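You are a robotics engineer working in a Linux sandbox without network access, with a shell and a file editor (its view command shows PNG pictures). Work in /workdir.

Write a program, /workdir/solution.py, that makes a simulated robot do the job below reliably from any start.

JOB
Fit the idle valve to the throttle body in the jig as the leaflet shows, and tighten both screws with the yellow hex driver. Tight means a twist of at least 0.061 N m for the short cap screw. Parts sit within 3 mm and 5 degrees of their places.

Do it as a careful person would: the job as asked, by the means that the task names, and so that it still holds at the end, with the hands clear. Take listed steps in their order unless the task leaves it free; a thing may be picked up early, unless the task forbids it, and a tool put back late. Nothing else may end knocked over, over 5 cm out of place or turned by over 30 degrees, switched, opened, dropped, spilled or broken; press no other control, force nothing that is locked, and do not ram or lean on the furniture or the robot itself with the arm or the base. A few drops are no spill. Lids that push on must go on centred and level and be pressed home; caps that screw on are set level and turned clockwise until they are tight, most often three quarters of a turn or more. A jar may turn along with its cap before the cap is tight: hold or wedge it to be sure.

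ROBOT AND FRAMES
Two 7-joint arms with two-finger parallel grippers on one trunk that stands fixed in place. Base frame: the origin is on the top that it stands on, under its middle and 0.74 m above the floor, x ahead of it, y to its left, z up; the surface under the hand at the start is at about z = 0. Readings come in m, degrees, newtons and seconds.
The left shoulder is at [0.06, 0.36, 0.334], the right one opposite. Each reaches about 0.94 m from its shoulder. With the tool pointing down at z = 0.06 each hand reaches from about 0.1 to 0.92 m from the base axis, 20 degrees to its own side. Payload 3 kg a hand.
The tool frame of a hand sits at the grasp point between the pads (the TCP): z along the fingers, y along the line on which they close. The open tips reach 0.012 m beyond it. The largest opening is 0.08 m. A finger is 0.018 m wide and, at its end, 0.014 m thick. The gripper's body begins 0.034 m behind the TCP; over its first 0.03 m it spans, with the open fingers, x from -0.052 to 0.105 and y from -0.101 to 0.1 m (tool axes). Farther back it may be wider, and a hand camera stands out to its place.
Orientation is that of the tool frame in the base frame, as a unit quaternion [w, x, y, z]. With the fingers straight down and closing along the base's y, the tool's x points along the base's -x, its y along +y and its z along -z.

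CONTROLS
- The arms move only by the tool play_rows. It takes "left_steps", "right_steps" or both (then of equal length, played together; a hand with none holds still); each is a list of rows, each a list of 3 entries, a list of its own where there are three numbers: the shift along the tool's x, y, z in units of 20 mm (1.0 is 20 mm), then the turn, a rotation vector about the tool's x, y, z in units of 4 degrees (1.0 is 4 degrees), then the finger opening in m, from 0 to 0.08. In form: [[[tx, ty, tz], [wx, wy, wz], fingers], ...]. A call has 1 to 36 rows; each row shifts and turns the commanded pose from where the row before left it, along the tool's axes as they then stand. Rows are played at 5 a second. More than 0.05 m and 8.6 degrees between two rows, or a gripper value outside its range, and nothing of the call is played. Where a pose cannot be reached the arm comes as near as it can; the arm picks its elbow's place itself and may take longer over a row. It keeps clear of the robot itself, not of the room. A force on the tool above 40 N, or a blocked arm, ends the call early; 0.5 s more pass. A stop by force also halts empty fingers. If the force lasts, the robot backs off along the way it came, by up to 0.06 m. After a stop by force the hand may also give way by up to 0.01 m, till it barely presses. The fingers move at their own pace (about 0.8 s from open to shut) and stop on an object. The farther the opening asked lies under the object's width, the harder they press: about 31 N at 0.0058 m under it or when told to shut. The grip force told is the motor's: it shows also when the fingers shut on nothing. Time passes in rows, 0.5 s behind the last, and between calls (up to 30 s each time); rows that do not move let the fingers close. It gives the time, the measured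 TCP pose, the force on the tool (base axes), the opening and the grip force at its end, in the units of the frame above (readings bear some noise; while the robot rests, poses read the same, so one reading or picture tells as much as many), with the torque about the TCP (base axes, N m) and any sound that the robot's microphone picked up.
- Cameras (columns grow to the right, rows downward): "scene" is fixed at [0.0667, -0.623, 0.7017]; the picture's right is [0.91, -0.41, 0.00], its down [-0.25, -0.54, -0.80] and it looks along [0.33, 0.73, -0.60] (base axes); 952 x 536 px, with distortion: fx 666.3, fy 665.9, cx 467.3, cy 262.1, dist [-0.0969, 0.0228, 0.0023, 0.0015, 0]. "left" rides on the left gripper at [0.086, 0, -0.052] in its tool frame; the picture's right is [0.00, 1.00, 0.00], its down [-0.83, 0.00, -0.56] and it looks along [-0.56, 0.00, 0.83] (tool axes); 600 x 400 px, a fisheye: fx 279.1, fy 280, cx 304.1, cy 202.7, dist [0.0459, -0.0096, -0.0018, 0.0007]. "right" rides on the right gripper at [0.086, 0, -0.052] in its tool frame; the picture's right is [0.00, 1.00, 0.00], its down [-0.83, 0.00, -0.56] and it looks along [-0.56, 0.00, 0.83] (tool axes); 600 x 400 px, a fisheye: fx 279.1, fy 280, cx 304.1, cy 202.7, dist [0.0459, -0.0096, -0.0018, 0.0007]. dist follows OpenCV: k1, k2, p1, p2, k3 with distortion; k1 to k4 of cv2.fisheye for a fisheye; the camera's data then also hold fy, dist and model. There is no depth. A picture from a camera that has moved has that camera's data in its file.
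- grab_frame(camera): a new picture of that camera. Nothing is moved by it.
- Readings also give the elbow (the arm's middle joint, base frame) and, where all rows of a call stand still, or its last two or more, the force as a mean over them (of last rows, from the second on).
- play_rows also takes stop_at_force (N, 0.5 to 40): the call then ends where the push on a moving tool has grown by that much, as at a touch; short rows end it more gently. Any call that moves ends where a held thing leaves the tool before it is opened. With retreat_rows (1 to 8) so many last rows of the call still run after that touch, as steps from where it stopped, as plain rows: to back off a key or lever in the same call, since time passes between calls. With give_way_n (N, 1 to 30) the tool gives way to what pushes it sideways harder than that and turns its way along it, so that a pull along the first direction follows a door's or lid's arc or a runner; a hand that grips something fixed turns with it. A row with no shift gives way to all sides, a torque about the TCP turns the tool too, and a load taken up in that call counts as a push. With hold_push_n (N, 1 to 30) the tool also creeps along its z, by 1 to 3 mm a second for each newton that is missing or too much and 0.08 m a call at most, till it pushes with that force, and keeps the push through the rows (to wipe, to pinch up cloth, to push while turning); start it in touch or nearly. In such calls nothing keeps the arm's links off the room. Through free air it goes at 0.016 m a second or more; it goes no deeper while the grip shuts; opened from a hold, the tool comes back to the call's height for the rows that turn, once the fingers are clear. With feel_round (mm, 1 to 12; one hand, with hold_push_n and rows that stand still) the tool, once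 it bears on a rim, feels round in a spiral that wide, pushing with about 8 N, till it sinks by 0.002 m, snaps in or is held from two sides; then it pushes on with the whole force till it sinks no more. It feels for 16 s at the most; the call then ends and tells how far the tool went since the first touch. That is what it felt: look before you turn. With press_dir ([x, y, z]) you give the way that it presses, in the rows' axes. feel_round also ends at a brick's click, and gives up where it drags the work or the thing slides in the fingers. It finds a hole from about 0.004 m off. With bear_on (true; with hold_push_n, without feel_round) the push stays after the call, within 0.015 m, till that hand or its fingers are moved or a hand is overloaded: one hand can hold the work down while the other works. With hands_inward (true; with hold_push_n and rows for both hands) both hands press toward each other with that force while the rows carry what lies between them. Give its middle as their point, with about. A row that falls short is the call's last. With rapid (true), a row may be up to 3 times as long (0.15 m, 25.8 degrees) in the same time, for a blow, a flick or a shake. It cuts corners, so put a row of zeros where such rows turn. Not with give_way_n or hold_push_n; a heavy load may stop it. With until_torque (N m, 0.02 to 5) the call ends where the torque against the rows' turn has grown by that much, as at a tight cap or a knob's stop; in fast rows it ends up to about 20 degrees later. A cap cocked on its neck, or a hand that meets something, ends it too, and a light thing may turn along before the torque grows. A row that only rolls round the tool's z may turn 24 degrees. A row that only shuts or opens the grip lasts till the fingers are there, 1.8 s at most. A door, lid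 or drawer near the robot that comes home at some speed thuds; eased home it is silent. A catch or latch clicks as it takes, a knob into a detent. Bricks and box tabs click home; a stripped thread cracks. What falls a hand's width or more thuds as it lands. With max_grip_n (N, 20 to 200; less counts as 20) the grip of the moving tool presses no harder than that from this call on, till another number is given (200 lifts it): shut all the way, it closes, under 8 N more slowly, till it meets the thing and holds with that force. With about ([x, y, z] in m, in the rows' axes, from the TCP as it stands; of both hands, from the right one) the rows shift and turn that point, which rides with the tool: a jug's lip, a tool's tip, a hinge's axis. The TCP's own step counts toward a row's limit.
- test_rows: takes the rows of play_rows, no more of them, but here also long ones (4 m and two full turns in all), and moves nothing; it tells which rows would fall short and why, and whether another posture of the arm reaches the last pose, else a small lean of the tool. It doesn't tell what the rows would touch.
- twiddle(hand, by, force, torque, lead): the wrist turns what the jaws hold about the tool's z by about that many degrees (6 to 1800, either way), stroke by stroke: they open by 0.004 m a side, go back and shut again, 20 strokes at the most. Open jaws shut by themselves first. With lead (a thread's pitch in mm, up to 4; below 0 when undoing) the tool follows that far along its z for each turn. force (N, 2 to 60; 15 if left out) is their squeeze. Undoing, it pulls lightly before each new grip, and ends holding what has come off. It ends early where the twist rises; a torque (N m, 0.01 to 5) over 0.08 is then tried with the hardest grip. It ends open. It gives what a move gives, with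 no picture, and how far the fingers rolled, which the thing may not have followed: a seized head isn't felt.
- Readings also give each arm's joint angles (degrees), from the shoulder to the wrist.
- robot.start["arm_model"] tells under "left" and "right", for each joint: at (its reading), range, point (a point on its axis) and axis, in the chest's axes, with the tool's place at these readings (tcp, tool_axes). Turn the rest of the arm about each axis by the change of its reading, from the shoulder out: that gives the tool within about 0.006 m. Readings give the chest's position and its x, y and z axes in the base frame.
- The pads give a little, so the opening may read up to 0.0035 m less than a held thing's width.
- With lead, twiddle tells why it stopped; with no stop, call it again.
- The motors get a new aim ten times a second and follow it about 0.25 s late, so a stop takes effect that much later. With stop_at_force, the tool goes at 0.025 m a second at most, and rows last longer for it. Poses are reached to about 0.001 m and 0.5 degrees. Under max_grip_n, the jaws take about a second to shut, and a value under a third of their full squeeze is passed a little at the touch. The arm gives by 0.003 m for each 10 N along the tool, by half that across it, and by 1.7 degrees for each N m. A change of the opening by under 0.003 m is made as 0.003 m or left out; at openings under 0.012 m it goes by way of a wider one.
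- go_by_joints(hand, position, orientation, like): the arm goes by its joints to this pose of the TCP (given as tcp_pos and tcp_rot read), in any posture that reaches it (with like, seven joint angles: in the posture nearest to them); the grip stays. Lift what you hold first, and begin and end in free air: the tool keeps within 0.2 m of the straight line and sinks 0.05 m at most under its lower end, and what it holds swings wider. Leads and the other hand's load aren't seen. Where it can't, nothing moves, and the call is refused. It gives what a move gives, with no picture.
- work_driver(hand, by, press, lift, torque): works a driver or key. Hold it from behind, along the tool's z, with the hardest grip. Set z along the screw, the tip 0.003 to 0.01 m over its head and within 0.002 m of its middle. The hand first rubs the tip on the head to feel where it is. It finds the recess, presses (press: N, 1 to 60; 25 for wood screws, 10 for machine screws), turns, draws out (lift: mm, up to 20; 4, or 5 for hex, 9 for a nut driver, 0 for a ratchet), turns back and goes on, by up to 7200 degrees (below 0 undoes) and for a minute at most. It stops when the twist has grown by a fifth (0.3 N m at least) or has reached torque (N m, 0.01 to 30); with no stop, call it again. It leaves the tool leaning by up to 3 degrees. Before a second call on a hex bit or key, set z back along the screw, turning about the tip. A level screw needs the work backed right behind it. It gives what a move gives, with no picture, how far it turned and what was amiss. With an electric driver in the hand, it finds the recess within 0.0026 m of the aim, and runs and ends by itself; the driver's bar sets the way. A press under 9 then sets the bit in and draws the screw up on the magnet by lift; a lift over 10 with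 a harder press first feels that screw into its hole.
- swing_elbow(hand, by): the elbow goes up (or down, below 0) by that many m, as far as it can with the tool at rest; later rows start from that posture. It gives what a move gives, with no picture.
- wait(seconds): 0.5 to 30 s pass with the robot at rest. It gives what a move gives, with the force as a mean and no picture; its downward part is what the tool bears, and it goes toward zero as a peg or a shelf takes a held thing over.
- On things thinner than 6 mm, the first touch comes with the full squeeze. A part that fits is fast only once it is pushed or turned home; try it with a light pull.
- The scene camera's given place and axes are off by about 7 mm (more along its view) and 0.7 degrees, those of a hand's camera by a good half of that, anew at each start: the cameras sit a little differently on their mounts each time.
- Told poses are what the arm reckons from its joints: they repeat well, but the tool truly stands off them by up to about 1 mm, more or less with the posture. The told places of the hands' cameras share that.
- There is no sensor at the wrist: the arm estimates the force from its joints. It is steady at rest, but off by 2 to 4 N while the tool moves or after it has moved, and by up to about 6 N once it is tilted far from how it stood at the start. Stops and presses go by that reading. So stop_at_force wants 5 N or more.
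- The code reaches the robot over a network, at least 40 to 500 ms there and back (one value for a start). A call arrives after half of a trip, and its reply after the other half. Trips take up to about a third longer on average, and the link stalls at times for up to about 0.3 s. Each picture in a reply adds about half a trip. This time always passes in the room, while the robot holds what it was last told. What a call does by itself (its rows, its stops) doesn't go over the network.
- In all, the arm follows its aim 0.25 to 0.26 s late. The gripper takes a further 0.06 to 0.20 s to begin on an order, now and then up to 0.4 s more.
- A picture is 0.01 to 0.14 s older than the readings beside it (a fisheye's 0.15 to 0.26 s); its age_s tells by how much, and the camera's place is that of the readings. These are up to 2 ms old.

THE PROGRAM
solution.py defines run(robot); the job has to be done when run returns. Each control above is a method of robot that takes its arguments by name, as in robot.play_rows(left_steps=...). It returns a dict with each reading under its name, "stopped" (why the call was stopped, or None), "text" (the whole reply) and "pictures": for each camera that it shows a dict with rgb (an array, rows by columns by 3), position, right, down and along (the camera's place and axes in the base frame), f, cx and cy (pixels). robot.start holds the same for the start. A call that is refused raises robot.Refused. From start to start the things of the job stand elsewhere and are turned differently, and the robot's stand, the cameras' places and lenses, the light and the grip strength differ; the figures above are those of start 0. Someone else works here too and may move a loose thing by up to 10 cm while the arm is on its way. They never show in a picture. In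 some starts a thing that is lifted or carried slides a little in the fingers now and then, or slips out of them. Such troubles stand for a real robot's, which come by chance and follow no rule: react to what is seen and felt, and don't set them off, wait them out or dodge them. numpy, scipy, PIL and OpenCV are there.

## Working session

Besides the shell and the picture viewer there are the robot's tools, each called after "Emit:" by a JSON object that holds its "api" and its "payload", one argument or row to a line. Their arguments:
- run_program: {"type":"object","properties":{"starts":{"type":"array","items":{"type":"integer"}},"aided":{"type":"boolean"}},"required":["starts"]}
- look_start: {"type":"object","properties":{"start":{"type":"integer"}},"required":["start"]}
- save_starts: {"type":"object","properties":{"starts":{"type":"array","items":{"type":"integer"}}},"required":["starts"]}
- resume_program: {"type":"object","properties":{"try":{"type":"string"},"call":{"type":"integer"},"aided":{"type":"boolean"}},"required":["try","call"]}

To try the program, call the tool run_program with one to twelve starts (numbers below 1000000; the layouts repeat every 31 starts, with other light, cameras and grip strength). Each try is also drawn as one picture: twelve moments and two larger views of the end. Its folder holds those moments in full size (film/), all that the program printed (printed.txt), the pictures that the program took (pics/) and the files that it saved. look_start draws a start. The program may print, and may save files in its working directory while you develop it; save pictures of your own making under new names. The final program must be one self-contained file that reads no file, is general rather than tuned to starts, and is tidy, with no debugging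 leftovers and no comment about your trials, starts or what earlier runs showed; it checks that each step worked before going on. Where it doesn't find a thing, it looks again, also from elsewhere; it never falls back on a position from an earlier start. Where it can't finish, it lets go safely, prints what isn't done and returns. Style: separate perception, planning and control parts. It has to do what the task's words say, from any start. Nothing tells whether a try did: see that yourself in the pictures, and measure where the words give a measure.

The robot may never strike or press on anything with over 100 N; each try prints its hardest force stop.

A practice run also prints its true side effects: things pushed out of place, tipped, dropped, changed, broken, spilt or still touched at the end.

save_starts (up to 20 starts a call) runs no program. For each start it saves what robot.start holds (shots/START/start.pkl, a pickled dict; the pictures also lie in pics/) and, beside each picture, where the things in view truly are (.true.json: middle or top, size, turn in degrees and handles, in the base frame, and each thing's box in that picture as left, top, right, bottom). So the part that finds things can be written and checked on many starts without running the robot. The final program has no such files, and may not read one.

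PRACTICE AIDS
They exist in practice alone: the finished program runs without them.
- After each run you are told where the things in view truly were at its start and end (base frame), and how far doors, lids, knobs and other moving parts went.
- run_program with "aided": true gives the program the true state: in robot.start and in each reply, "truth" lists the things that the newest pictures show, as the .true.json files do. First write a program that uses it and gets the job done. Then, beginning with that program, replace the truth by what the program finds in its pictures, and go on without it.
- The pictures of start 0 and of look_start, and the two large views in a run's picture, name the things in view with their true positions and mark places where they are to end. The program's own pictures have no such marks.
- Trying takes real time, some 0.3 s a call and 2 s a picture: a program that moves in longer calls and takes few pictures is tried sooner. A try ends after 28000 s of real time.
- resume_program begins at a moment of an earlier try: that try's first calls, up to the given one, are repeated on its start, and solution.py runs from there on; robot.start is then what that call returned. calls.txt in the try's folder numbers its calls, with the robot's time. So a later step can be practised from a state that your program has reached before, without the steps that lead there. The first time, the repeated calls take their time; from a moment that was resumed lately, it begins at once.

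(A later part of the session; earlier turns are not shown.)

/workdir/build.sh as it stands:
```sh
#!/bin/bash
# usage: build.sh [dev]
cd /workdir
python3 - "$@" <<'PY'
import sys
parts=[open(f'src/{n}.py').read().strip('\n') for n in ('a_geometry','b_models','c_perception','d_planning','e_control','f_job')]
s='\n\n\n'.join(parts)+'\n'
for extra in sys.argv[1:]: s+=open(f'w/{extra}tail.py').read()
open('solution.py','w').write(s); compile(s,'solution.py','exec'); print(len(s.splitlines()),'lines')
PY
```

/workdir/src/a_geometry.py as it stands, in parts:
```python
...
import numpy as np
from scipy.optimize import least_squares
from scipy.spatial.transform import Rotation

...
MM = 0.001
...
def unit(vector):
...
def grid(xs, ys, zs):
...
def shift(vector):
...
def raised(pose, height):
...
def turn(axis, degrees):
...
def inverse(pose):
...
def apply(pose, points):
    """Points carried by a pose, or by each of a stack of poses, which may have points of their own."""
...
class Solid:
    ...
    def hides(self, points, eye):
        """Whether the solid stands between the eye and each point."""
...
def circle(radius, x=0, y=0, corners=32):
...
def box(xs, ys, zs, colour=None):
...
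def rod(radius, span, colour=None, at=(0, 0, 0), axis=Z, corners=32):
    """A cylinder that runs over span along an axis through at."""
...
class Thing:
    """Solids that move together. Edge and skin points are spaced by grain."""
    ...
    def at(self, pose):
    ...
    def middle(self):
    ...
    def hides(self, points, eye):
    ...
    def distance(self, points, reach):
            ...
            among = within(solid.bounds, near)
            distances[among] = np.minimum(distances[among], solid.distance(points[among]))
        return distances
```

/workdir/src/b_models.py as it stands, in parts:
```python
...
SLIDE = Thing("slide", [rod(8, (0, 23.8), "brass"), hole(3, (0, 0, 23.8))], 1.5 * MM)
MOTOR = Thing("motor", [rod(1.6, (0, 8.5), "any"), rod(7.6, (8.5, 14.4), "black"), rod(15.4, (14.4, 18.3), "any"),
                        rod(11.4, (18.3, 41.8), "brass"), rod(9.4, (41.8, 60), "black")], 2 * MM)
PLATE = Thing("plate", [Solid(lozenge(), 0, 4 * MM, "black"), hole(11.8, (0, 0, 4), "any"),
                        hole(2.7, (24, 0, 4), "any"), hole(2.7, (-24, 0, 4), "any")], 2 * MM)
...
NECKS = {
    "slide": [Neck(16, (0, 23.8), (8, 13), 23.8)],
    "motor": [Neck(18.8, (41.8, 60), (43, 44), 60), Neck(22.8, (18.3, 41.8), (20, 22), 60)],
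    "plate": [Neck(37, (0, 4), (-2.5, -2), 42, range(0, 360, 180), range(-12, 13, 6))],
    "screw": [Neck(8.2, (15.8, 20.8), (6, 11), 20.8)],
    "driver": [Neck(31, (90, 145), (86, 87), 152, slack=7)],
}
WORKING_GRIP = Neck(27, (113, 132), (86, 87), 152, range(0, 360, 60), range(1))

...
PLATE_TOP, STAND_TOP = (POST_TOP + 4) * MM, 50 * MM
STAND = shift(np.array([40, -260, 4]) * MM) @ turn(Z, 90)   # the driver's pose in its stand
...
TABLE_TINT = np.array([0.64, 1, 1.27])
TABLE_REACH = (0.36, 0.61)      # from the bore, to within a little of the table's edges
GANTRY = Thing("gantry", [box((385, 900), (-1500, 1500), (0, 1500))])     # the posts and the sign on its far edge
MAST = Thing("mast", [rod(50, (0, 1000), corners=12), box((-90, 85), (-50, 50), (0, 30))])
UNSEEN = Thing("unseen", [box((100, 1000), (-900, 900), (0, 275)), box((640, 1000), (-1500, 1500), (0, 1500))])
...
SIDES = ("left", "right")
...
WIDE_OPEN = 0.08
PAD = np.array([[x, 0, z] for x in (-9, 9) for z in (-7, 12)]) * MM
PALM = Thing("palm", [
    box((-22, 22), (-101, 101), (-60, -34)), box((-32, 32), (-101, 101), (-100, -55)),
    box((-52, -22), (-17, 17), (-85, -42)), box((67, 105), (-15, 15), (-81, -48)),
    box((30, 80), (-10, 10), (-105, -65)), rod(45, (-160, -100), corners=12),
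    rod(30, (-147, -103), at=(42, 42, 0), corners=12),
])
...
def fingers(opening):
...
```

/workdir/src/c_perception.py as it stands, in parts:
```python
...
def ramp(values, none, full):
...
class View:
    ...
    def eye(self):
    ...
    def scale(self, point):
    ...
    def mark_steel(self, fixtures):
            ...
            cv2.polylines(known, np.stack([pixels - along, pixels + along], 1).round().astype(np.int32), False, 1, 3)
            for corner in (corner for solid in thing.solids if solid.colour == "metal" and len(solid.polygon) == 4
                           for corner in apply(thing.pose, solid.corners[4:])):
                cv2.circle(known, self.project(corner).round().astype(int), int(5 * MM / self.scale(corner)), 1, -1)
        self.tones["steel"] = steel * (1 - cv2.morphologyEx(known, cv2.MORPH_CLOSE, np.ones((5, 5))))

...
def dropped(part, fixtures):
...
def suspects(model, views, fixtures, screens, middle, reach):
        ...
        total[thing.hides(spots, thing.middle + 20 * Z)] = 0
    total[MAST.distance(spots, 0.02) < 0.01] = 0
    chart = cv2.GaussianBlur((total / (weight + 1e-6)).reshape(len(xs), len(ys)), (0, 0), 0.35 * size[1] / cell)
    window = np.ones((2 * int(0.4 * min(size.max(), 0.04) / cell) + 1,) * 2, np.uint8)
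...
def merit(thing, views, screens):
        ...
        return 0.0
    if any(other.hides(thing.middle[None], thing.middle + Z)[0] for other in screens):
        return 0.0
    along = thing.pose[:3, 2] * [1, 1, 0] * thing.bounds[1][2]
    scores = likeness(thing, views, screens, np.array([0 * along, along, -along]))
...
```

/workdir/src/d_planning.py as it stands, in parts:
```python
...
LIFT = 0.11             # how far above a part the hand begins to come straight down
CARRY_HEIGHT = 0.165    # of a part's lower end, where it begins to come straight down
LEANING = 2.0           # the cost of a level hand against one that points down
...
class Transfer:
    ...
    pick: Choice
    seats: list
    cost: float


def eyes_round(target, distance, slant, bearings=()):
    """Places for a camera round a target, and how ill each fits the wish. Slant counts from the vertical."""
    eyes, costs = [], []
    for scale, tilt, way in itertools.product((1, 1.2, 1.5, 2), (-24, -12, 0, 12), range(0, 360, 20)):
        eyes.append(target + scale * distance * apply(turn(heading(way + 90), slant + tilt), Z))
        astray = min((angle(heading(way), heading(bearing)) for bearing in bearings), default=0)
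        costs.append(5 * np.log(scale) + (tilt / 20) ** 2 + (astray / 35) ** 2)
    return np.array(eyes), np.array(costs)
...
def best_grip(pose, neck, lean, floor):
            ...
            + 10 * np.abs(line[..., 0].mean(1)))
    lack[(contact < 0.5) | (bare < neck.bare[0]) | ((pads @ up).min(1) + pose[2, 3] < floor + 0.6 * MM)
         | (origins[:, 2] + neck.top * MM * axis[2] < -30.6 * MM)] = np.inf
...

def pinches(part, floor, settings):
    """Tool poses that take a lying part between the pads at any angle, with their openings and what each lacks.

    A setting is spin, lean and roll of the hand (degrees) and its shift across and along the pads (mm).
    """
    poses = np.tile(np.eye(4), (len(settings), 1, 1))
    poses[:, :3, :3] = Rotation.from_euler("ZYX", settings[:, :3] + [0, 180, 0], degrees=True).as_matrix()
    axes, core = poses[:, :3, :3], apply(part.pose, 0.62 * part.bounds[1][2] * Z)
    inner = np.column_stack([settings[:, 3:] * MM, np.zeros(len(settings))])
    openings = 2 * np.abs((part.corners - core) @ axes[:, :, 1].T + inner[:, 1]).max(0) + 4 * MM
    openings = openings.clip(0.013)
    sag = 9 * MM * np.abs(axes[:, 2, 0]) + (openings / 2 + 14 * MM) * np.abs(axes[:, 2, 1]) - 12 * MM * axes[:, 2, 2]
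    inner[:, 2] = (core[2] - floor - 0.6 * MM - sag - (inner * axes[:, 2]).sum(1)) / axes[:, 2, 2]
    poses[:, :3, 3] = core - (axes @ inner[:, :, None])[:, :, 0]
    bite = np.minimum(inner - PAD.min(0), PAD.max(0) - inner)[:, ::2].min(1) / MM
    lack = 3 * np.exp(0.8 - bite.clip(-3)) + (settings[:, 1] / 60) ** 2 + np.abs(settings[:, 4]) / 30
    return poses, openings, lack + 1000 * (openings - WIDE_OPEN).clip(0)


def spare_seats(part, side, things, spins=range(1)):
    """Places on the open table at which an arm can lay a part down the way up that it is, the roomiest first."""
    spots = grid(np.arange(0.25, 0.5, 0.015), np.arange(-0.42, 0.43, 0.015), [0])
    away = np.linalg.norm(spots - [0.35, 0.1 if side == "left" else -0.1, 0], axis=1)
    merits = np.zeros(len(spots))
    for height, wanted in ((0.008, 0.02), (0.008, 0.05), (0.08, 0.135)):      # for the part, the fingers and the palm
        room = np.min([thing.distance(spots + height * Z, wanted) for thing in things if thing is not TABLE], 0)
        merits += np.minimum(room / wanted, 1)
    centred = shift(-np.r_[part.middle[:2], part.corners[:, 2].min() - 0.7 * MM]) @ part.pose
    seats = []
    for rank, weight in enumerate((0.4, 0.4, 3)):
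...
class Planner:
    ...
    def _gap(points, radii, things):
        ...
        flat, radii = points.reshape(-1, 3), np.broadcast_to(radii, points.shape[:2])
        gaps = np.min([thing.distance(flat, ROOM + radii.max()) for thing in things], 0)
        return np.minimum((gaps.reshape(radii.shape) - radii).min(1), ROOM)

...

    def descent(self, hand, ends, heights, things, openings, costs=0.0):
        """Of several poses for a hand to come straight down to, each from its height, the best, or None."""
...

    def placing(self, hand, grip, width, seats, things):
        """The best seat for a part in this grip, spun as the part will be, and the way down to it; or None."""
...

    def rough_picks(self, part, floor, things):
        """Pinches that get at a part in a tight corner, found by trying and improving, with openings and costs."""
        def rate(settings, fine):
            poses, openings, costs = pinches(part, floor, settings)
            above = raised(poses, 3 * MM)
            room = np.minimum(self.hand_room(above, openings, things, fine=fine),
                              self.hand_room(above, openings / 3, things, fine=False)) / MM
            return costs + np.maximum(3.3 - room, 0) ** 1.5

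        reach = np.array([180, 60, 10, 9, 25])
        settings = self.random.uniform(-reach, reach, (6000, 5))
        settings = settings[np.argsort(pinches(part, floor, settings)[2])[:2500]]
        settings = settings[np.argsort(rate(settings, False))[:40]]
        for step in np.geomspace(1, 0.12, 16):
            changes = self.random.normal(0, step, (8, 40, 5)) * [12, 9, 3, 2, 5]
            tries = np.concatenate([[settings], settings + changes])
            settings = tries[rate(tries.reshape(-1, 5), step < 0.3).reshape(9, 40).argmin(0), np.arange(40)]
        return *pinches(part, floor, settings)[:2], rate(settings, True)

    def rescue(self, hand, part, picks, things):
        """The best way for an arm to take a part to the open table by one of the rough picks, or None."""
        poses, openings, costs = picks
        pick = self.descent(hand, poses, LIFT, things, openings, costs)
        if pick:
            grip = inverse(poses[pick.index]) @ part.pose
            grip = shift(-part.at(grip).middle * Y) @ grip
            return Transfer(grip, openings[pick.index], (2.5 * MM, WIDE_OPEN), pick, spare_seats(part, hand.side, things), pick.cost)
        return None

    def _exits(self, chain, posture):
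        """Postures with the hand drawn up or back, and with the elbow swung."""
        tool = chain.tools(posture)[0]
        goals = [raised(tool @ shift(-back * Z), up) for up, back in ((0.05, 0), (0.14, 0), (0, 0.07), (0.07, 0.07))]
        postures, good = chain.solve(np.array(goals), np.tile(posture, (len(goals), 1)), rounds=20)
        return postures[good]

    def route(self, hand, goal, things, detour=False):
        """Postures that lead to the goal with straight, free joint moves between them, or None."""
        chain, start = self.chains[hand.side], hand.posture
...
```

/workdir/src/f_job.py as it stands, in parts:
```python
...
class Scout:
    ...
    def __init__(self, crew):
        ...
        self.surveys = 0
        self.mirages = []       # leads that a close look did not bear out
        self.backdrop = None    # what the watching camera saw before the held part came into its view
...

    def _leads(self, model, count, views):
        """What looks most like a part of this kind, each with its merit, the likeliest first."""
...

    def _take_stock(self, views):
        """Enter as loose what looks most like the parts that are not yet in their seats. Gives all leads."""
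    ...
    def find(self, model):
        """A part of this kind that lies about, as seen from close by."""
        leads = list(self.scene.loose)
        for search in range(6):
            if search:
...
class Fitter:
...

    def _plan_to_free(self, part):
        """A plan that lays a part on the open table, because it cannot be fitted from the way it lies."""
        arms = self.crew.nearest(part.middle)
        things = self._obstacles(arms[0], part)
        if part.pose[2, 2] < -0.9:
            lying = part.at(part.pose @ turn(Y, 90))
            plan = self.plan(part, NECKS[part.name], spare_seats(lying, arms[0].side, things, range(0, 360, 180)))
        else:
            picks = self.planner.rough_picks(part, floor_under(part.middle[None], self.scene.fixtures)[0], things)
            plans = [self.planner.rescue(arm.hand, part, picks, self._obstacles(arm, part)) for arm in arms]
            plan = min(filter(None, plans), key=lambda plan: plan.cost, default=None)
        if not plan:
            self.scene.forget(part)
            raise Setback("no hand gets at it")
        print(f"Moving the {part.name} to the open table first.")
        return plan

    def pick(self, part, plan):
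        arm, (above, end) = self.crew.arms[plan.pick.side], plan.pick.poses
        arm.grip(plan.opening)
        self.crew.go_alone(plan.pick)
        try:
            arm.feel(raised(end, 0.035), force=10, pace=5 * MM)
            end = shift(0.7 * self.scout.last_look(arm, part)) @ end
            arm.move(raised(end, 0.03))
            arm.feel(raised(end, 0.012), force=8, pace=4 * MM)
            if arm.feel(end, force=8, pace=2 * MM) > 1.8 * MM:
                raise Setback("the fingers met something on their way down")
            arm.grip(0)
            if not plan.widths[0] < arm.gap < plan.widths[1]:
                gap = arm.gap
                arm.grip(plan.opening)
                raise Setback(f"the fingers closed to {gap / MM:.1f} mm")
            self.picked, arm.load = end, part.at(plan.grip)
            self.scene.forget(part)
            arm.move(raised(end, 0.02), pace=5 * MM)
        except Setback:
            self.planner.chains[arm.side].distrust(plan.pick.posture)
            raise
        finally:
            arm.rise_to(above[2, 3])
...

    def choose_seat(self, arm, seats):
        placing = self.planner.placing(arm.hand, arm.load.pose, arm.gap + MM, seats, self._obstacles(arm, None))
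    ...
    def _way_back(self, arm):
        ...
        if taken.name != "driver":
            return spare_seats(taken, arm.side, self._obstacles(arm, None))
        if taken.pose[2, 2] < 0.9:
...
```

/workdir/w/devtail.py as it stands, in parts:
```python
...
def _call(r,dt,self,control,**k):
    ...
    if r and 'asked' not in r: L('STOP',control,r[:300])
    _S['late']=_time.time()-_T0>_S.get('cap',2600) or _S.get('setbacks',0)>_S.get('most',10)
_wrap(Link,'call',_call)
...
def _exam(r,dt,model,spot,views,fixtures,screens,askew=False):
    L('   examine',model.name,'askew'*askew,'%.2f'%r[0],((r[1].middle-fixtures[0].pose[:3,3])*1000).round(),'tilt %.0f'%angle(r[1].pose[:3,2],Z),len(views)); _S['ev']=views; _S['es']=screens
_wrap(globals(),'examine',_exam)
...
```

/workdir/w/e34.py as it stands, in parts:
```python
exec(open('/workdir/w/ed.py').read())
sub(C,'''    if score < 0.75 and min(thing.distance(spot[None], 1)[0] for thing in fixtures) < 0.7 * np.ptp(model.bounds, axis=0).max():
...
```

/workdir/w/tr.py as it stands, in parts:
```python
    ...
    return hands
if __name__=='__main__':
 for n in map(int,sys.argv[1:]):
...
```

```bash
cd /workdir && cat > solution.py <<'E'
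def run(robot):
    def show(r): print({k:v for k,v in r.items() if k.startswith('left') or k in('stopped',)})
    show(robot.start)
    robot.grab_frame(camera='scene'); robot.grab_frame(camera='left')
    show(robot.play_rows(left_steps=[[[0,0,0],[0,0,0],0.0]]))
    robot.grab_frame(camera='scene'); robot.grab_frame(camera='left')
    show(robot.wait(seconds=1))
E
```

```text
(no output)
```

Emit:
{"api": "resume_program", "payload": {
  "try": "033_start48",
  "call": 60
}}

```text
start 48: the program ran to its end; ended at 163 s after 6 calls; force stops 0; side effects: idle slide is still touched; picture: runs/034_start48/film.png
truly, at the start (base frame, m): valve slide middle [0.233, 0.246, 0.012], turned 86.0 degrees; stepper motor middle [0.112, -0.09, 0.03], turned 46.0 degrees; retaining plate middle [0.24, 0.175, 0.016], turned -90.0 degrees; short cap screw middle [0.386, -0.056, 0.003], turned 110.0 degrees; short cap screw middle [0.358, -0.163, 0.003], turned 101.0 degrees; idle valve leaflet middle [0.567, 0.062, 0.133], turned -102.0 degrees; small hex driver middle [0.35, -0.285, 0.08], turned -90.0 degrees
truly, at the end (base frame, m): valve slide middle [0.232, 0.247, 0.012], turned 79.0 degrees; stepper motor middle [0.112, -0.09, 0.03], turned 46.0 degrees; retaining plate middle [0.24, 0.175, 0.016], turned -90.0 degrees; short cap screw middle [0.386, -0.056, 0.003], turned 110.0 degrees; short cap screw middle [0.358, -0.163, 0.003], turned 101.0 degrees; small hex driver middle [0.35, -0.285, 0.08], turned -90.0 degrees; idle valve leaflet middle [0.567, 0.062, 0.133], turned -102.0 degrees
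{'stopped': None, 'left_tcp_pos': [0.2344, 0.2453, 0.0266], 'left_tcp_rot': [-0.349, 0.259, 0.895, 0.099], 'left_contact_force': [-0.7, -2.8, -0.1], 'left_wrist_torque': [0.04, 0.13, 0.04], 'left_finger_gap': 0.0285, 'left_grip_force': 0.1, 'left_joint angles': [26.1, 16.5, 5.9, 158.7, -1.9, 47.5, 2.0], 'left_elbow': [0.2071, 0.278, 0.6138], "left joints allow a turn about the tool's z of": [250.0, -120.0]}
{'stopped': None, 'left_tcp_pos': [0.2339, 0.2458, 0.027], 'left_tcp_rot': [-0.349, 0.259, 0.895, 0.099], 'left_contact_force': [0.8, -3.6, 0.6], 'left_mean force': [0.02, -3.23, 0.58], 'left_wrist_torque': [0.05, 0.17, 0.02], 'left_finger_gap': 0.0141, 'left_grip_force': 31.9, 'left_joint angles': [26.1, 16.3, 5.9, 158.8, -1.9, 47.5, 2.0], 'left_elbow': [0.2069, 0.2791, 0.6139], "left joints allow a turn about the tool's z of": [250.0, -120.0]}
{'stopped': None, 'left_tcp_pos': [0.2339, 0.2458, 0.027], 'left_tcp_rot': [-0.349, 0.259, 0.895, 0.099], 'left_contact_force': [0.7, -3.7, 0.6], 'left_mean force': [0.72, -3.61, 0.72], 'left_wrist_torque': [0.06, 0.18, 0.0], 'left_finger_gap': 0.0141, 'left_grip_force': 32.0, 'left_joint angles': [26.1, 16.3, 5.9, 158.8, -1.9, 47.5, 2.0], 'left_elbow': [0.2069, 0.2791, 0.6139]}
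```

```bash
cd /workdir && cat > w/p40.py <<'E'
exec(open('/workdir/w/ed.py').read())
sub(G,"from scipy.optimize import least_squares\n","from scipy.ndimage import map_coordinates\n")
sub(G,'''            distances[among] = np.minimum(distances[among], solid.distance(points[among]))
        return distances
''','''            distances[among] = np.minimum(distances[among], solid.distance(points[among]))
        return distances

    def nears(self, low, high):
        """Whether it may reach into the box between two corners."""
        corners = apply(self.pose, grid(*np.transpose(self.bounds)))
        return (corners.max(0) > low).all() and (corners.min(0) < high).all()


class Field:
    """Short distances to things, tabled round a spot on the table so that they are quick to ask for."""

    CELL, HALF, REACH = 2.5 * MM, 0.19, 8 * MM

    def __init__(self, things, spot):
        self.low = np.r_[spot[:2] - self.HALF, -0.01]
        steps = np.arange(0, 2 * self.HALF, self.CELL)
        cells = self.low + grid(steps, steps, steps[:100])
        self.table = np.min([thing.distance(cells, self.REACH) for thing in things if thing.nears(cells[0], cells[-1])], 0)
        self.table = self.table.reshape(len(steps), len(steps), -1)

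    def distance(self, points, reach):
        return map_coordinates(self.table, (points - self.low).T / self.CELL, order=1, cval=self.REACH).clip(None, reach)

    def nears(self, low, high):
        return True
''')
sub(M,'''MAST = Thing("mast", [rod(50, (0, 1000), corners=12), box((-90, 85), (-50, 50), (0, 30))])''',
'''MAST = Thing("mast", [rod(51, (0, 48), corners=16), rod(44, (48, 87), corners=12), box((-102, 73), (-30, 30), (86, 110)),
                      rod(32, (110, 400), corners=12), rod(50, (400, 1000), corners=12)])''')
sub(M,'''TABLE_REACH = (0.36, 0.61)      # from the bore, to within a little of the table's edges
''','''TABLE_REACH = (0.36, 0.61)      # from the bore, to within a little of the table's edges
NEAR_EDGE = 0.01                # parts are looked for ahead of this x
''')
# perception
sub(C,'''            for corner in (corner for solid in thing.solids if solid.colour == "metal" and len(solid.polygon) == 4
                           for corner in apply(thing.pose, solid.corners[4:])):
                cv2.circle(known, self.project(corner).round().astype(int), int(5 * MM / self.scale(corner)), 1, -1)
''','''            corners = [solid.corners[4:] for solid in thing.solids if solid.colour == "metal" and len(solid.polygon) == 4]
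            bolts = [solid.corners.mean(0) for solid in thing.solids if len(solid.polygon) == 8]
            for spot in apply(thing.pose, np.vstack([np.zeros((0, 3)), *corners, *bolts])):
                cv2.circle(known, self.project(spot).round().astype(int), int(5 * MM / self.scale(spot)), 1, -1)
''')
sub(C,'''    total[MAST.distance(spots, 0.02) < 0.01] = 0
''','''    total[(MAST.distance(spots, 0.02) < 3 * MM) | (spots[:, 0] < NEAR_EDGE)] = 0
''')
sub(C,'''    if any(other.hides(thing.middle[None], thing.middle + Z)[0] for other in screens):
        return 0.0
    along''','''    core = apply(thing.pose, np.outer(np.linspace(0.15, 0.85, 5) * thing.bounds[1][2], Z))
    if any(other.hides(core[2:3], core[2] + Z)[0] or other.distance(core, 1).min() < 0.3 * MM for other in screens):
        return 0.0
    along''')
# planning
sub(D,'''CARRY_HEIGHT''','''KNEE = 0.04             # the last stretch of that way, which may slant
CARRY_HEIGHT''')
sub(D,'''    seats: list
    cost: float
''','''    seats: list
    cost: float
    way: tuple = (0, 0, 1)  # along which the hand draws back from the part


def backed(poses, ways, distance):
    """Poses drawn back by a distance: the first stretch along their ways, the rest straight up."""
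    poses = np.array(poses)
    poses[..., :3, 3] += np.multiply(ways, np.minimum(distance, KNEE)) + Z * np.maximum(distance - KNEE, 0)
    return poses
''')
between(D,"def pinches(","def spare_seats(",'''def pinches(part, floor, settings):
    """Tool poses that take a part between the pads at any angle, with their ways back, openings and what each lacks.

    A setting is spin, lean and roll of the hand and the slant of its way (degrees), its shift across
    and along the pads, and its rise above the deepest grip (mm).
    """
    poses = np.tile(np.eye(4), (len(settings), 1, 1))
    poses[:, :3, :3] = Rotation.from_euler("ZYX", settings[:, :3] + [0, 180, 0], degrees=True).as_matrix()
    ways = Rotation.from_euler("ZY", settings[:, [0, 3]], degrees=True).apply(Z)
    axes, core = poses[:, :3, :3], apply(part.pose, 0.62 * part.bounds[1][2] * Z)
    inner = np.column_stack([settings[:, 4:6] * MM, np.zeros(len(settings))])
    extents = (part.shell(np.ptp(part.bounds, axis=0).max() / 8) - core) @ axes[:, :, 1].T
    openings = (2 * np.abs(extents + inner[:, 1]).max(0) + 4 * MM).clip(0.013)
    sag = 9 * MM * np.abs(axes[:, 2, 0]) + (openings / 2 + 14 * MM) * np.abs(axes[:, 2, 1]) - 12 * MM * axes[:, 2, 2]
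    inner[:, 2] = (core[2] - floor - 0.6 * MM - sag - (inner * axes[:, 2]).sum(1)) / axes[:, 2, 2]
    inner[:, 2] = inner[:, 2].clip(0) + np.abs(settings[:, 6]) * MM
    poses[:, :3, 3] = core - (axes @ inner[:, :, None])[:, :, 0]
    bite = np.minimum(inner - PAD.min(0), PAD.max(0) - inner)[:, ::2].min(1) / MM
    askew = np.abs(axes[:, :, 1] @ part.pose[:3, 2])
    lack = (3 * np.exp(0.8 - bite.clip(-3)) + (settings[:, 1] / 60) ** 2 + (settings[:, 3] / 90) ** 2 + np.abs(settings[:, 5]) / 30
            + np.sin(2 * np.arccos(askew.clip(0, 1))) + askew * part.bounds[1][2] / 0.03)
    return poses, ways, openings, lack + 1000 * (openings - WIDE_OPEN).clip(0) + (np.abs(settings[:, 3]) - 75).clip(0)


''')
sub(D,'''        gaps = np.min([thing.distance(flat, ROOM + radii.max()) for thing in things], 0)
''','''        reach = ROOM + radii.max()
        low, high = np.array([(column.min() - reach, column.max() + reach) for column in flat.T]).T
        gaps = np.min([thing.distance(flat, reach) for thing in things if thing.nears(low, high)] or [np.full(len(flat), reach)], 0)
''')
between(D,"    def descent(","    def placing(",'''    def descent(self, hand, ends, heights, things, openings, costs=0.0, ways=Z):
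        """Of several poses for a hand to come down to, each from its height, the best, or None."""
        ends, ways = np.asarray(ends), np.broadcast_to(ways, (len(ends), 3))
        heights, openings = np.broadcast_to(heights, len(ends))[:, None], np.broadcast_to(openings, len(ends))
        costs = costs + LEANING * (1 + ends[:, 2, 2])
        for rise, least, ample in ((0, 0.2, 0.3), (2, 0.7, 2.5), (6, 1, 6), (14, 1, 12), (26, 1.5, 20), (42, 1.5, 20), (70, 2, 20)):
            alive = np.flatnonzero(np.isfinite(costs))
            if len(alive):
                room = self.hand_room(backed(ends, ways, heights.clip(None, rise * MM))[alive], openings[alive], things) / MM
                costs[alive] += np.where(room > least, 0.7 * ramp(room, ample, least) ** 2, np.inf)
        return self.choose(hand, np.stack([backed(ends, ways, heights), ends], 1), costs, things)

''')
between(D,"    def rough_picks(","    def _exits(",'''    def rough_picks(self, part, floor, things):
        """Pinches that get at a part in a tight corner, found by trying and improving from all sides."""
        field, shell = Field(things, part.middle), part.shell(np.ptp(part.bounds, axis=0).max() / 8)

        def rate(settings, fine):
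            poses, ways, openings, costs = pinches(part, floor, settings)
            poses = raised(poses, 3 * MM)
            rooms = [self.hand_room(poses, openings, [field], fine=fine), self.hand_room(poses, openings / 3, [field], fine=False)]
            for distance in (0.012, 0.035, 0.065):
                moved = backed(poses, ways, distance)
                rooms += [self.hand_room(moved, openings, [field], fine=False),
                          self._gap(shell + (moved - poses)[:, None, :3, 3], -4 * MM, [field])]
            return costs + (np.maximum(3.3 - np.array(rooms) / MM, 0) ** 1.5).sum(0)

        sectors, kept = 12, 4
        reach = np.array([180 / sectors, 60, 10, 70, 9, 25, 4])
        settings = self.random.uniform(-reach, reach, (sectors, 1200, 7))
        settings[:, :, 0] += np.arange(sectors)[:, None] * 360 / sectors
        for count, rating in ((200, lambda tries: pinches(part, floor, tries)[3]), (kept, lambda tries: rate(tries, False))):
            settings = np.array([tries[np.argsort(rating(tries))[:count]] for tries in settings])
        settings = settings.reshape(-1, 7)
        for step in np.geomspace(1, 0.1, 18):
            changes = self.random.normal(0, step, (7, len(settings), 7)) * [10, 9, 3, 15, 3, 5, 2]
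            tries = np.concatenate([[settings], settings + changes * (self.random.random(changes.shape) < 0.6)])
            settings = tries[rate(tries.reshape(-1, 7), step < 0.25).reshape(8, -1).argmin(0), np.arange(len(settings))]
        return *pinches(part, floor, settings)[:3], rate(settings, True)

    def rescue(self, hand, part, picks, things):
        """The best way for an arm to take a part to the open table by one of the rough picks, or None."""
        poses, ways, openings, costs = picks
        pick = self.descent(hand, poses, LIFT, things + [part], openings, np.where(costs < 15, costs, np.inf), ways)
        if not pick:
            return None
        grip = inverse(poses[pick.index]) @ part.pose
        return Transfer(shift(-part.at(grip).middle * Y) @ grip, openings[pick.index], (2.5 * MM, WIDE_OPEN), pick,
                        spare_seats(part, hand.side, things), pick.cost, ways[pick.index])

''')
# job
between(F,"    def _leads(","    def _take_stock(",'''    def _trust(self, model, spots):
        """From 0 to 1, how little each spot has proved a mirage of this kind of part."""
        mirages = np.array([thing.middle for thing in self.mirages if thing.name == model.name]).reshape(-1, 3)
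        return 0.4 ** (np.linalg.norm((np.atleast_2d(spots)[:, None] - mirages)[..., :2], axis=2) < 0.014).sum(1)

    def _leads(self, model, count, views):
        """What looks most like a part of this kind, each with its merit, the likeliest first."""
        scene, leads = self.scene, []
        spots, strengths = suspects(model, views, scene.fixtures, scene.solid, scene.bench[:2, 3], TABLE_REACH)
        trusts = self._trust(model, spots)
        for k in np.argsort(-strengths * trusts)[:4 * count + 3]:
            score, part = examine(model, spots[k], views, scene.fixtures, scene.solid)
            leads.append(((score + 0.15 * strengths[k]) * trusts[k], score * trusts[k], part))
        kept = []
        for _, score, part in sorted(leads, key=lambda lead: -lead[0]):
            if all(np.linalg.norm(part.middle - thing.middle) > 8 * MM for thing in scene.loose + [lead for _, lead in kept]):
                kept.append((score, part))
        return kept

''')
sub(F,"        leads = list(self.scene.loose)\n","        leads = [thing for thing in self.scene.loose if self._trust(model, thing.middle) > 0.2]\n")
sub(F,"# leads that a close look did not bear out","# leads that a close look or a grip did not bear out")
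between(F,"    def _plan_to_free(","    def choose_seat(",'''    def _plan_to_free(self, part):
        """A plan that lays a part on the open table, because it cannot be fitted from the way it rests."""
        arms, plan = self.crew.nearest(part.middle), None
        things = self._obstacles(arms[0], part)
        if part.pose[2, 2] < -0.9:
            lying = spare_seats(part.at(part.pose @ turn(Y, 90)), arms[0].side, things, range(0, 360, 180))
            plan = self.plan(part, [replace(neck, leans=OVERTURNING) for neck in NECKS[part.name]], lying)
        if not plan:
            picks = self.planner.rough_picks(part, floor_under(part.middle[None], self.scene.fixtures)[0], things)
            plans = [self.planner.rescue(arm.hand, part, picks, self._obstacles(arm, part)) for arm in arms]
            plan = min(filter(None, plans), key=lambda plan: plan.cost, default=None)
        if not plan:
            self.scene.forget(part)
            raise Setback("no hand gets at it")
        print(f"Moving the {part.name} to the open table first.")
        return plan

    def pick(self, part, plan):
        arm, (above, end) = self.crew.arms[plan.pick.side], plan.pick.poses
        arm.grip(plan.opening)
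        self.crew.go_alone(plan.pick)
        try:
            arm.feel(backed(end, plan.way, KNEE), force=10, pace=5 * MM)
            end = shift(0.7 * self.scout.last_look(arm, part)) @ end
            self._grasp(arm, part, plan, end)
        except Setback:
            self.planner.chains[arm.side].distrust(plan.pick.posture)
            arm.load = None
            arm.grip(plan.opening)
            raise
        finally:
            knee = backed(end, plan.way, KNEE)
            if arm.aim[2, 3] < knee[2, 3] - 3 * MM:
                arm.move(knee, pace=8 * MM)
            arm.rise_to(above[2, 3])
        if arm.gap < plan.widths[0] - MM:
            raise Setback("it has shifted in the fingers")
        return arm

    def _grasp(self, arm, part, plan, end):
        arm.move(backed(end, plan.way, KNEE - 5 * MM))
        if arm.feel(backed(end, plan.way, 0.012), force=8, pace=4 * MM) > 5 * MM or arm.feel(end, force=8, pace=2 * MM) > 1.8 * MM:
            raise Setback("the fingers met something on their way down")
        arm.grip(0)
        if arm.gap < 2 * MM:
            self.scout.mirages.append(part)
        if not plan.widths[0] < arm.gap < plan.widths[1]:
            raise Setback(f"the fingers closed to {arm.gap / MM:.1f} mm")
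        self.picked, arm.load = end, part.at(plan.grip)
        self.scene.forget(part)
        arm.move(backed(end, plan.way, 0.015), pace=5 * MM)

''')
sub(M,'''WORKING_GRIP =''','''OVERTURNING = (-138, -124, 124, 138)    # leans in which a part that stands on its head can be laid on its side
WORKING_GRIP =''')
sub(T,"    L('   examine',model.name,","    if r[1] is None: return\n    L('   examine',model.name,")
E
python3 w/p40.py && ./build.sh dev && cat > w/mc.py <<'E'
# Monte Carlo of dropped parts: python3 mc.py seed count names
from tr import *
class FakeLink:
    def __init__(s,st): s.readings=dict(st)
def setup(n,rng):
    st,B,F,leaf,parts,drv=world(n,rng); link=FakeLink(st); scene=Scene(); crew=Crew(link,scene)
    for side in SIDES:
        r=crew.rests[side]; link.readings[side+'_joint angles']=np.degrees(r.posture); link.readings[side+'_tcp_pos']=r.poses[0][:3,3]
        link.readings[side+'_tcp_rot']=np.roll(Rotation.from_matrix(r.poses[0][:3,:3]).as_quat(),1)
    scene.fixtures=F; scene.others=[leaf,drv]; scene.unknown=[]; scene.loose=parts
    scout=Scout(crew); return crew,scene,Fitter(crew,scout)
def seats_for(name,scene):
    B=scene.bench; order=['slide','motor','plate','screw','driver']; k=order.index(name)
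    scene.fitted=[SLIDE.at(raised(B,.07)),MOTOR.at(raised(B,.0873)),PLATE.at(raised(B,.1054)@turn(Z,90))][:k]
    scene.loose=[p for p in scene.loose if order.index(p.name)>k]
    if name=='driver': scene.others=scene.others[:1]
    return {'slide':[Seat(raised(B,.07),.1015,.1015)],'motor':[Seat(raised(B,.0873),.1015)],'plate':[Seat(raised(B,.1054),.147,spins=range(90,360,180))],
      'screw':[Seat(B@shift([0,y*.0241,.0975]),PLATE_TOP,PLATE_TOP) for y in (-1,1)],'driver':[Seat(B@STAND,STAND_TOP,spins=range(0,360,60))]}[name]
def drop(model,scene,crew,rng,rolling):
    solid=scene.solid+crew.trunk
    def free(p): return min(t.distance(p.shell(2*MM),.01).min() for t in solid)>-.0002 and p.middle[0]>.03
    def put(xy,lean,yaw):
        p=laid(model,np.r_[xy,floor_under(np.r_[xy,0][None],scene.fixtures)],lean,yaw)
        return p if free(p) or lean%180==0 and model is not PLATE else dropped(p,scene.fixtures)
    while True:
        xy=scene.bench[:2,3]+rng.normal(0,1,2)*([.1,.15] if rng.random()<.7 else [.05,.06]); yaw=rng.uniform(0,360)
        lean={'slide':90,'motor':99,'plate':0,'screw':84,'driver':90}[model.name]
        if model is SLIDE and rng.random()<.15: lean=rng.choice([0,180])
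        p=put(xy,lean,yaw)
        if not free(p): continue
        if rolling and lean%180:
            w=unit(np.cross(Z,p.pose[:3,2]))[:2]
            for k in range(60):
                q=p.at(shift(np.r_[w*.0015,0])@p.pose)
                if not free(q): break
                if floor_under(q.middle[None],scene.fixtures)[0]<floor_under(p.middle[None],scene.fixtures)[0]: break
                p=q
        return p
if __name__=='__main__':
    seed,count=int(sys.argv[1]),int(sys.argv[2]); names=sys.argv[3].split(','); import builtins; pr=builtins.print
    for k in range(seed,seed+count):
        rng=np.random.default_rng(k); n=int(rng.integers(31)); name=names[k%len(names)]; crew,scene,fit=setup(n,rng); seats=seats_for(name,scene)
        p=drop(MODELS[name],scene,crew,rng,k//len(names)%2); scene.loose.insert(0,p); t0=time.time(); builtins.print=lambda *a:None
        plan=fit.plan(p,NECKS[name],seats); how='direct'
        if not plan:
            try: plan=fit._plan_to_free(p); how='free'
            except Setback: how='NONE'
        if plan and how=='free' and not crew.planner.placing(crew.arms[plan.pick.side].hand,plan.grip,plan.opening-.004,plan.seats,fit._obstacles(crew.arms[plan.pick.side],p)): how='NOSEAT'
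        if plan and crew.planner.route(crew.arms[plan.pick.side].hand.__class__(plan.pick.side,crew.arms[plan.pick.side].hand.posture,plan.opening),plan.pick.posture,crew.obstacles(plan.pick.side)) is None: how='NOROUTE'
        pr(k,n,name,how,plan and round(plan.cost,1),'rel',((p.middle-scene.bench[:3,3])*1000).round(),'abs',(p.middle[:2]*1000).round(),'ax',p.pose[:3,2].round(1),'%.0fs'%(time.time()-t0),flush=True)
E
cd w && export OMP_NUM_THREADS=1 OPENBLAS_NUM_THREADS=1 && (timeout 560 python3 mc.py 0 60 slide,motor,screw > mc0.txt 2>&1 & timeout 560 python3 mc.py 300 60 slide,motor,screw,plate,driver > mc1.txt 2>&1; wait); cat mc0.txt mc1.txt | awk '{print $3,$4}' | sort | uniq -c; grep -hv direct mc0.txt mc1.txt | cut -c1-150
```

```text
2413 lines
      1 driver NONE
      8 driver direct
      3 driver free
      2 motor NONE
     12 motor direct
     18 motor free
      2 plate NONE
      1 plate NOSEAT
      9 plate free
      5 screw NONE
      2 screw NOSEAT
     11 screw direct
     14 screw free
      3 slide NONE
      1 slide NOSEAT
     14 slide direct
     14 slide free
1 14 motor free 2.6 rel [-130.  136.   14.] abs [230. 161.] ax [-0.9 -0.5 -0.2] 7s
4 22 motor free 3.7 rel [168.  10.  14.] abs [528. -65.] ax [-0.1 -1.  -0.2] 8s
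6 13 slide free 2.5 rel [-14. 152.  12.] abs [296. 127.] ax [-0.  0. -1.] 7s
7 29 motor free 1.5 rel [134. -74.  14.] abs [ 494. -299.] ax [ 0.9  0.3 -0.2] 7s
8 22 screw free 4.7 rel [ -35. -347.    4.] abs [ 325. -422.] ax [0.4 0.9 0.1] 7s
9 13 slide free 2.8 rel [49. 49. 20.] abs [359.  24.] ax [-0.8 -0.6  0. ] 8s
10 24 motor free 2.4 rel [-78.  40.  15.] abs [232. -85.] ax [ 0.8 -0.7  0. ] 8s
11 4 screw NONE None rel [19.  3. 16.] abs [ 329. -172.] ax [ 0.4 -0.9  0.1] 7s
14 4 screw free 3.5 rel [ 51. 153.   7.] abs [361. -22.] ax [-1.   0.   0.1] 7s
16 16 motor free 2.2 rel [127. 248.  14.] abs [487.  73.] ax [-0.7 -0.7 -0.2] 7s
17 22 screw NONE None rel [-189. -253.    4.] abs [ 171. -328.] ax [0.4 0.9 0.1] 5s
18 27 slide free 2.3 rel [-111.  302.    8.] abs [249. 227.] ax [-0.8  0.6  0. ] 6s
19 18 motor free 4.5 rel [53. 51. 26.] abs [413.  76.] ax [-1.   0.2 -0.2] 10s
20 27 screw free 4.6 rel [32. 62. 16.] abs [392. -13.] ax [ 0.6 -0.8  0.1] 8s
21 9 slide NONE None rel [84. -3. 12.] abs [ 344. -128.] ax [ 0.  0. -1.] 7s
25 15 motor free 2.6 rel [-228.    3.   14.] abs [ 132. -122.] ax [-0.1 -1.  -0.2] 7s
26 26 screw free 2.2 rel [133. -64.   4.] abs [ 493. -139.] ax [ 0.9 -0.5  0.1] 8s
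27 0 slide NOSEAT 2.8 rel [-54.  52.  19.] abs [256. -23.] ax [ 0.1 -1.   0.1] 8s
28 20 motor free 4.4 rel [-52.  44.  23.] abs [308. -31.] ax [-0.7 -0.7 -0.3] 9s
29 28 screw free 5.3 rel [-50.  35.  16.] abs [310. -90.] ax [0.6 0.8 0.1] 7s
30 3 slide free 2.9 rel [ 12. 153.  17.] abs [322. -22.] ax [-0.6  0.5  0.7] 7s
32 27 screw free 4.8 rel [  48. -310.    4.] abs [ 408. -385.] ax [0.9 0.4 0.1] 7s
35 3 screw free 3.5 rel [ 59. 222.   4.] abs [369.  47.] ax [0.3 1.  0.1] 6s
37 4 motor free 2.8 rel [ 66. 143.  14.] abs [376. -32.] ax [-0.1 -1.  -0.2] 8s
38 7 screw NONE None rel [14. 40. 16.] abs [324. 115.] ax [-0.9 -0.5  0.1] 6s
40 17 motor free 6.9 rel [113. -18.  21.] abs [423. -43.] ax [ 0.6 -0.7 -0.4] 7s
41 20 screw free 4.4 rel [ -40. -205.    4.] abs [ 320. -280.] ax [-0.1  1.   0.1] 6s
42 2 slide free 3.7 rel [  47. -117.    8.] abs [ 407. -342.] ax [-1.  -0.1  0. ] 7s
43 15 motor NONE None rel [ -91. -299.   14.] abs [ 269. -424.] ax [-1.  -0.  -0.2] 6s
44 20 screw free 3.8 rel [57. 49. 16.] abs [417. -26.] ax [ 0.8 -0.5  0.1] 7s
45 28 slide free 3.8 rel [-65.  32.   8.] abs [295. -93.] ax [-0.8 -0.5  0. ] 7s
47 3 screw free 7.9 rel [-46. -69.  16.] abs [ 264. -244.] ax [-1.  -0.   0.1] 8s
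48 4 slide free 3.9 rel [70. 10. 16.] abs [ 380. -165.] ax [-0.4  0.7  0.5] 6s
49 1 motor free 2.6 rel [89. 75. 14.] abs [399.  50.] ax [ 0.8 -0.6 -0.2] 7s
51 11 slide free 3.5 rel [-18. -84.  20.] abs [342. -59.] ax [-1.   0.1  0. ] 8s
53 23 screw NOSEAT 6.0 rel [ -93. -170.   20.] abs [ 267. -345.] ax [-0.7 -0.3 -0.7] 7s
59 24 screw free 3.0 rel [  73. -199.    4.] abs [ 383. -324.] ax [-0.4 -0.9  0.1] 7s
300 1 slide free 3.6 rel [-78.  35.   8.] abs [232.  10.] ax [1.  0.3 0. ] 8s
301 7 motor free 10.1 rel [ -31. -528.   14.] abs [ 279. -453.] ax [-1.  -0.  -0.2] 6s
302 24 screw free 12.3 rel [-239.  -30.    4.] abs [  71. -155.] ax [ 1.  -0.   0.1] 6s
303 12 plate free 10.6 rel [-101. -198.   15.] abs [ 259. -423.] ax [-0.6  0.   0.8] 8s
305 9 slide free 2.2 rel [19. 83. 20.] abs [279. -42.] ax [-0.4 -0.9  0.1] 8s
306 25 motor free 1.5 rel [-28. 115.  14.] abs [332.  40.] ax [-0.1 -1.  -0.2] 9s
307 30 screw NONE None rel [-101. -191.    4.] abs [ 259. -366.] ax [-0.9 -0.5  0.1] 6s
308 19 plate NONE None rel [ 4. -0. 14.] abs [364.  25.] ax [0. 0. 1.] 6s
309 18 driver NONE None rel [-180. -364.   13.] abs [ 180. -339.] ax [-0.2  1.   0. ] 6s
310 4 slide NONE None rel [-63.   4.   8.] abs [ 247. -171.] ax [0.4 0.9 0. ] 6s
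313 9 plate free 4.6 rel [  31. -367.    2.] abs [ 291. -492.] ax [0. 0. 1.] 5s
315 19 slide free 1.7 rel [121. 149.   8.] abs [481. 174.] ax [ 0.5 -0.9  0. ] 7s
317 6 screw NOSEAT 4.9 rel [98. 88. 14.] abs [ 408. -137.] ax [ 0.6 -0.8 -0.2] 6s
318 3 plate free 2.2 rel [112. 203.   2.] abs [422.  28.] ax [0. 0. 1.] 6s
321 11 motor free 2.9 rel [-224.    2.   14.] abs [136.  27.] ax [-0.8  0.6 -0.2] 8s
322 3 screw free 4.5 rel [  14. -193.    4.] abs [ 324. -368.] ax [ 1.  -0.2  0.1] 9s
323 25 plate free 2.6 rel [-37. 129.   2.] abs [323.  54.] ax [0. 0. 1.] 7s
326 6 motor NONE None rel [-133.  -81.   14.] abs [ 177. -306.] ax [ 0.3  0.9 -0.2] 7s
327 12 screw NONE None rel [17.  6. 16.] abs [ 377. -219.] ax [-0.8 -0.6  0.1] 6s
328 8 plate NOSEAT 8.2 rel [-47.  19.  14.] abs [313.  44.] ax [0. 0. 1.] 5s
329 20 driver free 3.2 rel [ 127. -103.   13.] abs [ 487. -178.] ax [-0.4 -0.9  0. ] 6s
330 15 slide free 2.3 rel [ 32. 124.   8.] abs [392.  -1.] ax [ 0.9 -0.4  0. ] 7s
331 3 motor free 1.4 rel [ 100. -175.   14.] abs [ 410. -350.] ax [-0.9 -0.3 -0.2] 7s
333 9 plate free 2.6 rel [108.  77.   2.] abs [368. -48.] ax [0. 0. 1.] 7s
336 11 motor free 5.8 rel [-67. -21.  14.] abs [293.   4.] ax [ 0.2 -1.  -0.2] 7s
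337 10 screw free 3.1 rel [ 39. 302.   4.] abs [399.  77.] ax [-0.7 -0.7  0.1] 6s
338 16 plate free 3.4 rel [ -24. -120.    2.] abs [ 336. -295.] ax [0. 0. 1.] 6s
340 1 slide NONE None rel [-16.  29.  20.] abs [294.   4.] ax [-0.5  0.9  0. ] 6s
343 0 plate free 2.6 rel [ 188. -143.    2.] abs [ 498. -218.] ax [0. 0. 1.] 7s
345 9 slide free 10.7 rel [-46.   6.  20.] abs [ 214. -119.] ax [ 0.2 -1.   0. ] 7s
346 16 motor free 3.9 rel [-234.   56.   14.] abs [ 126. -119.] ax [-0.8  0.6 -0.2] 7s
348 7 plate free 4.4 rel [-13. 324.   2.] abs [297. 399.] ax [0. 0. 1.] 7s
350 10 slide free 2.6 rel [-15.  83.  24.] abs [ 345. -142.] ax [ 0.  0. -1.] 7s
351 18 motor free 5.8 rel [-47.  24.  26.] abs [313.  49.] ax [ 0.7  0.7 -0.2] 8s
353 4 plate free 3.8 rel [ 104. -243.    2.] abs [ 414. -418.] ax [0. 0. 1.] 6s
354 22 driver free 2.7 rel [ -71. -203.   33.] abs [ 289. -278.] ax [-0.9 -0.5  0. ] 8s
358 23 plate NONE None rel [ 71. -22.  11.] abs [ 431. -197.] ax [0.4 0.  0.9] 5s
359 15 driver free 1.8 rel [104.  49.  13.] abs [464. -76.] ax [0.5 0.9 0. ] 6s
```

```bash
cd /workdir && cat > w/p41.py <<'E'
exec(open('/workdir/w/ed.py').read())
between(D,"        sectors, kept = 12, 4","    def rescue(",'''        kinds = np.pad(grid(np.arange(0, 360, 20), np.arange(-56, 57, 16), [0]), ((0, 0), (0, 4)))
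        leeway, rows = np.array([10, 8, 14, 70, 10, 30, 5]), np.arange(len(kinds))
        tries = kinds + self.random.uniform(-leeway, leeway, (100, *kinds.shape))
        tries = tries[np.argsort(pinches(part, floor, tries.reshape(-1, 7))[3].reshape(100, -1), 0)[:16], rows]
        for step in np.geomspace(1, 0.1, 18):
            costs = rate(tries.reshape(-1, 7), False).reshape(len(tries), -1)
            best = tries[costs.argmin(0), rows]
            changes = self.random.normal(0, step, (4, *kinds.shape)) * [7, 6, 4, 18, 3, 6, 2]
            tries = best + changes * (self.random.random(changes.shape) < 0.5)
            tries = np.concatenate([[best], tries.clip(kinds - leeway, kinds + leeway)])
        return *pinches(part, floor, best)[:3], rate(best, True)

''')
sub(D,'''"""Pinches that get at a part in a tight corner, found by trying and improving from all sides."""''','''"""Pinches that get at a part in a tight corner: for each way of holding the hand, the best that trying finds."""''')
sub(D,"lack[(contact < 0.5) |","lack[(contact < 0.45) |")
sub(D,'''def spare_seats(part, side, things, spins=range(1)):
    """Places on the open table at which an arm can lay a part down the way up that it is, the roomiest first."""
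''','''def spare_seats(part, side, things, tool=None, spins=range(1)):
    """Places on the open table at which an arm can lay a part down the way up that it is, the roomiest first.

    Where the tool that holds it reaches lower than the part, the part drops the rest of the way.
    """
''')
sub(D,'''    centred = shift(-np.r_[part.middle[:2], part.corners[:, 2].min() - 0.7 * MM]) @ part.pose
''','''    bodies = [part] if tool is None else [part, PALM.at(tool), fingers(0.05).at(tool)]
    centred = shift(-np.r_[part.middle[:2], min(body.corners[:, 2].min() for body in bodies) - 0.7 * MM]) @ part.pose
''')
sub(D,"spare_seats(part, hand.side, things), pick.cost","spare_seats(part, hand.side, things, poses[pick.index]), pick.cost")
sub(F,"arms[0].side, things, range(0, 360, 180))","arms[0].side, things, spins=range(0, 360, 180))")
sub(F,"return spare_seats(taken, arm.side, self._obstacles(arm, None))","return spare_seats(taken, arm.side, self._obstacles(arm, None), self.picked)")
sub('/workdir/w/mc.py',"for k in range(seed,seed+count):","for k in (map(int,sys.argv[4].split(',')) if len(sys.argv)>4 else range(seed,seed+count)):")
E
python3 w/p41.py && cd w && export OMP_NUM_THREADS=1 OPENBLAS_NUM_THREADS=1 && (timeout 560 python3 mc.py 0 60 slide,motor,screw 11,17,21,27,38,43,53,8,6,40,47 > mc0.txt 2>&1 & timeout 560 python3 mc.py 300 60 slide,motor,screw,plate,driver 307,308,309,310,317,326,328,340,358,313,318,323,301,302,345 > mc1.txt 2>&1; wait); cat mc0.txt mc1.txt | cut -c1-150
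```

```text
11 4 screw NONE None rel [19.  3. 16.] abs [ 329. -172.] ax [ 0.4 -0.9  0.1] 10s
17 22 screw NONE None rel [-189. -253.    4.] abs [ 171. -328.] ax [0.4 0.9 0.1] 9s
21 9 slide NONE None rel [84. -3. 12.] abs [ 344. -128.] ax [ 0.  0. -1.] 10s
27 0 slide free 3.7 rel [-54.  52.  19.] abs [256. -23.] ax [ 0.1 -1.   0.1] 11s
38 7 screw NONE None rel [14. 40. 16.] abs [324. 115.] ax [-0.9 -0.5  0.1] 11s
43 15 motor free 5.4 rel [ -91. -299.   14.] abs [ 269. -424.] ax [-1.  -0.  -0.2] 11s
53 23 screw free 5.5 rel [ -93. -170.   20.] abs [ 267. -345.] ax [-0.7 -0.3 -0.7] 9s
8 22 screw free 4.9 rel [ -35. -347.    4.] abs [ 325. -422.] ax [0.4 0.9 0.1] 8s
6 13 slide free 2.6 rel [-14. 152.  12.] abs [296. 127.] ax [-0.  0. -1.] 9s
40 17 motor NONE None rel [113. -18.  21.] abs [423. -43.] ax [ 0.6 -0.7 -0.4] 9s
47 3 screw free 11.6 rel [-46. -69.  16.] abs [ 264. -244.] ax [-1.  -0.   0.1] 10s
307 30 screw NONE None rel [-101. -191.    4.] abs [ 259. -366.] ax [-0.9 -0.5  0.1] 10s
308 19 plate NONE None rel [ 4. -0. 14.] abs [364.  25.] ax [0. 0. 1.] 10s
309 18 driver NONE None rel [-180. -364.   13.] abs [ 180. -339.] ax [-0.2  1.   0. ] 11s
310 4 slide NONE None rel [-63.   4.   8.] abs [ 247. -171.] ax [0.4 0.9 0. ] 9s
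317 6 screw free 5.9 rel [98. 88. 14.] abs [ 408. -137.] ax [ 0.6 -0.8 -0.2] 7s
326 6 motor NONE None rel [-133.  -81.   14.] abs [ 177. -306.] ax [ 0.3  0.9 -0.2] 8s
328 8 plate NOSEAT 16.1 rel [-47.  19.  14.] abs [313.  44.] ax [0. 0. 1.] 8s
340 1 slide NONE None rel [-16.  29.  20.] abs [294.   4.] ax [-0.5  0.9  0. ] 8s
358 23 plate NONE None rel [ 71. -22.  11.] abs [ 431. -197.] ax [0.4 0.  0.9] 8s
313 9 plate free 4.1 rel [  31. -367.    2.] abs [ 291. -492.] ax [0. 0. 1.] 8s
318 3 plate direct 4.5 rel [112. 203.   2.] abs [422.  28.] ax [0. 0. 1.] 1s
323 25 plate free 2.5 rel [-37. 129.   2.] abs [323.  54.] ax [0. 0. 1.] 9s
301 7 motor free 2.5 rel [ -31. -528.   14.] abs [ 279. -453.] ax [-1.  -0.  -0.2] 9s
302 24 screw free 8.6 rel [-239.  -30.    4.] abs [  71. -155.] ax [ 1.  -0.   0.1] 8s
345 9 slide free 9.8 rel [-46.   6.  20.] abs [ 214. -119.] ax [ 0.2 -1.   0. ] 8s
```

```bash
cd /workdir && sed -i "s/_S.get('cap',2600) or _S.get('setbacks',0)>_S.get('most',10)/_S.get('cap',3200) or _S.get('setbacks',0)>_S.get('most',18)/" w/devtail.py && ./build.sh dev
```

```text
2416 lines
```

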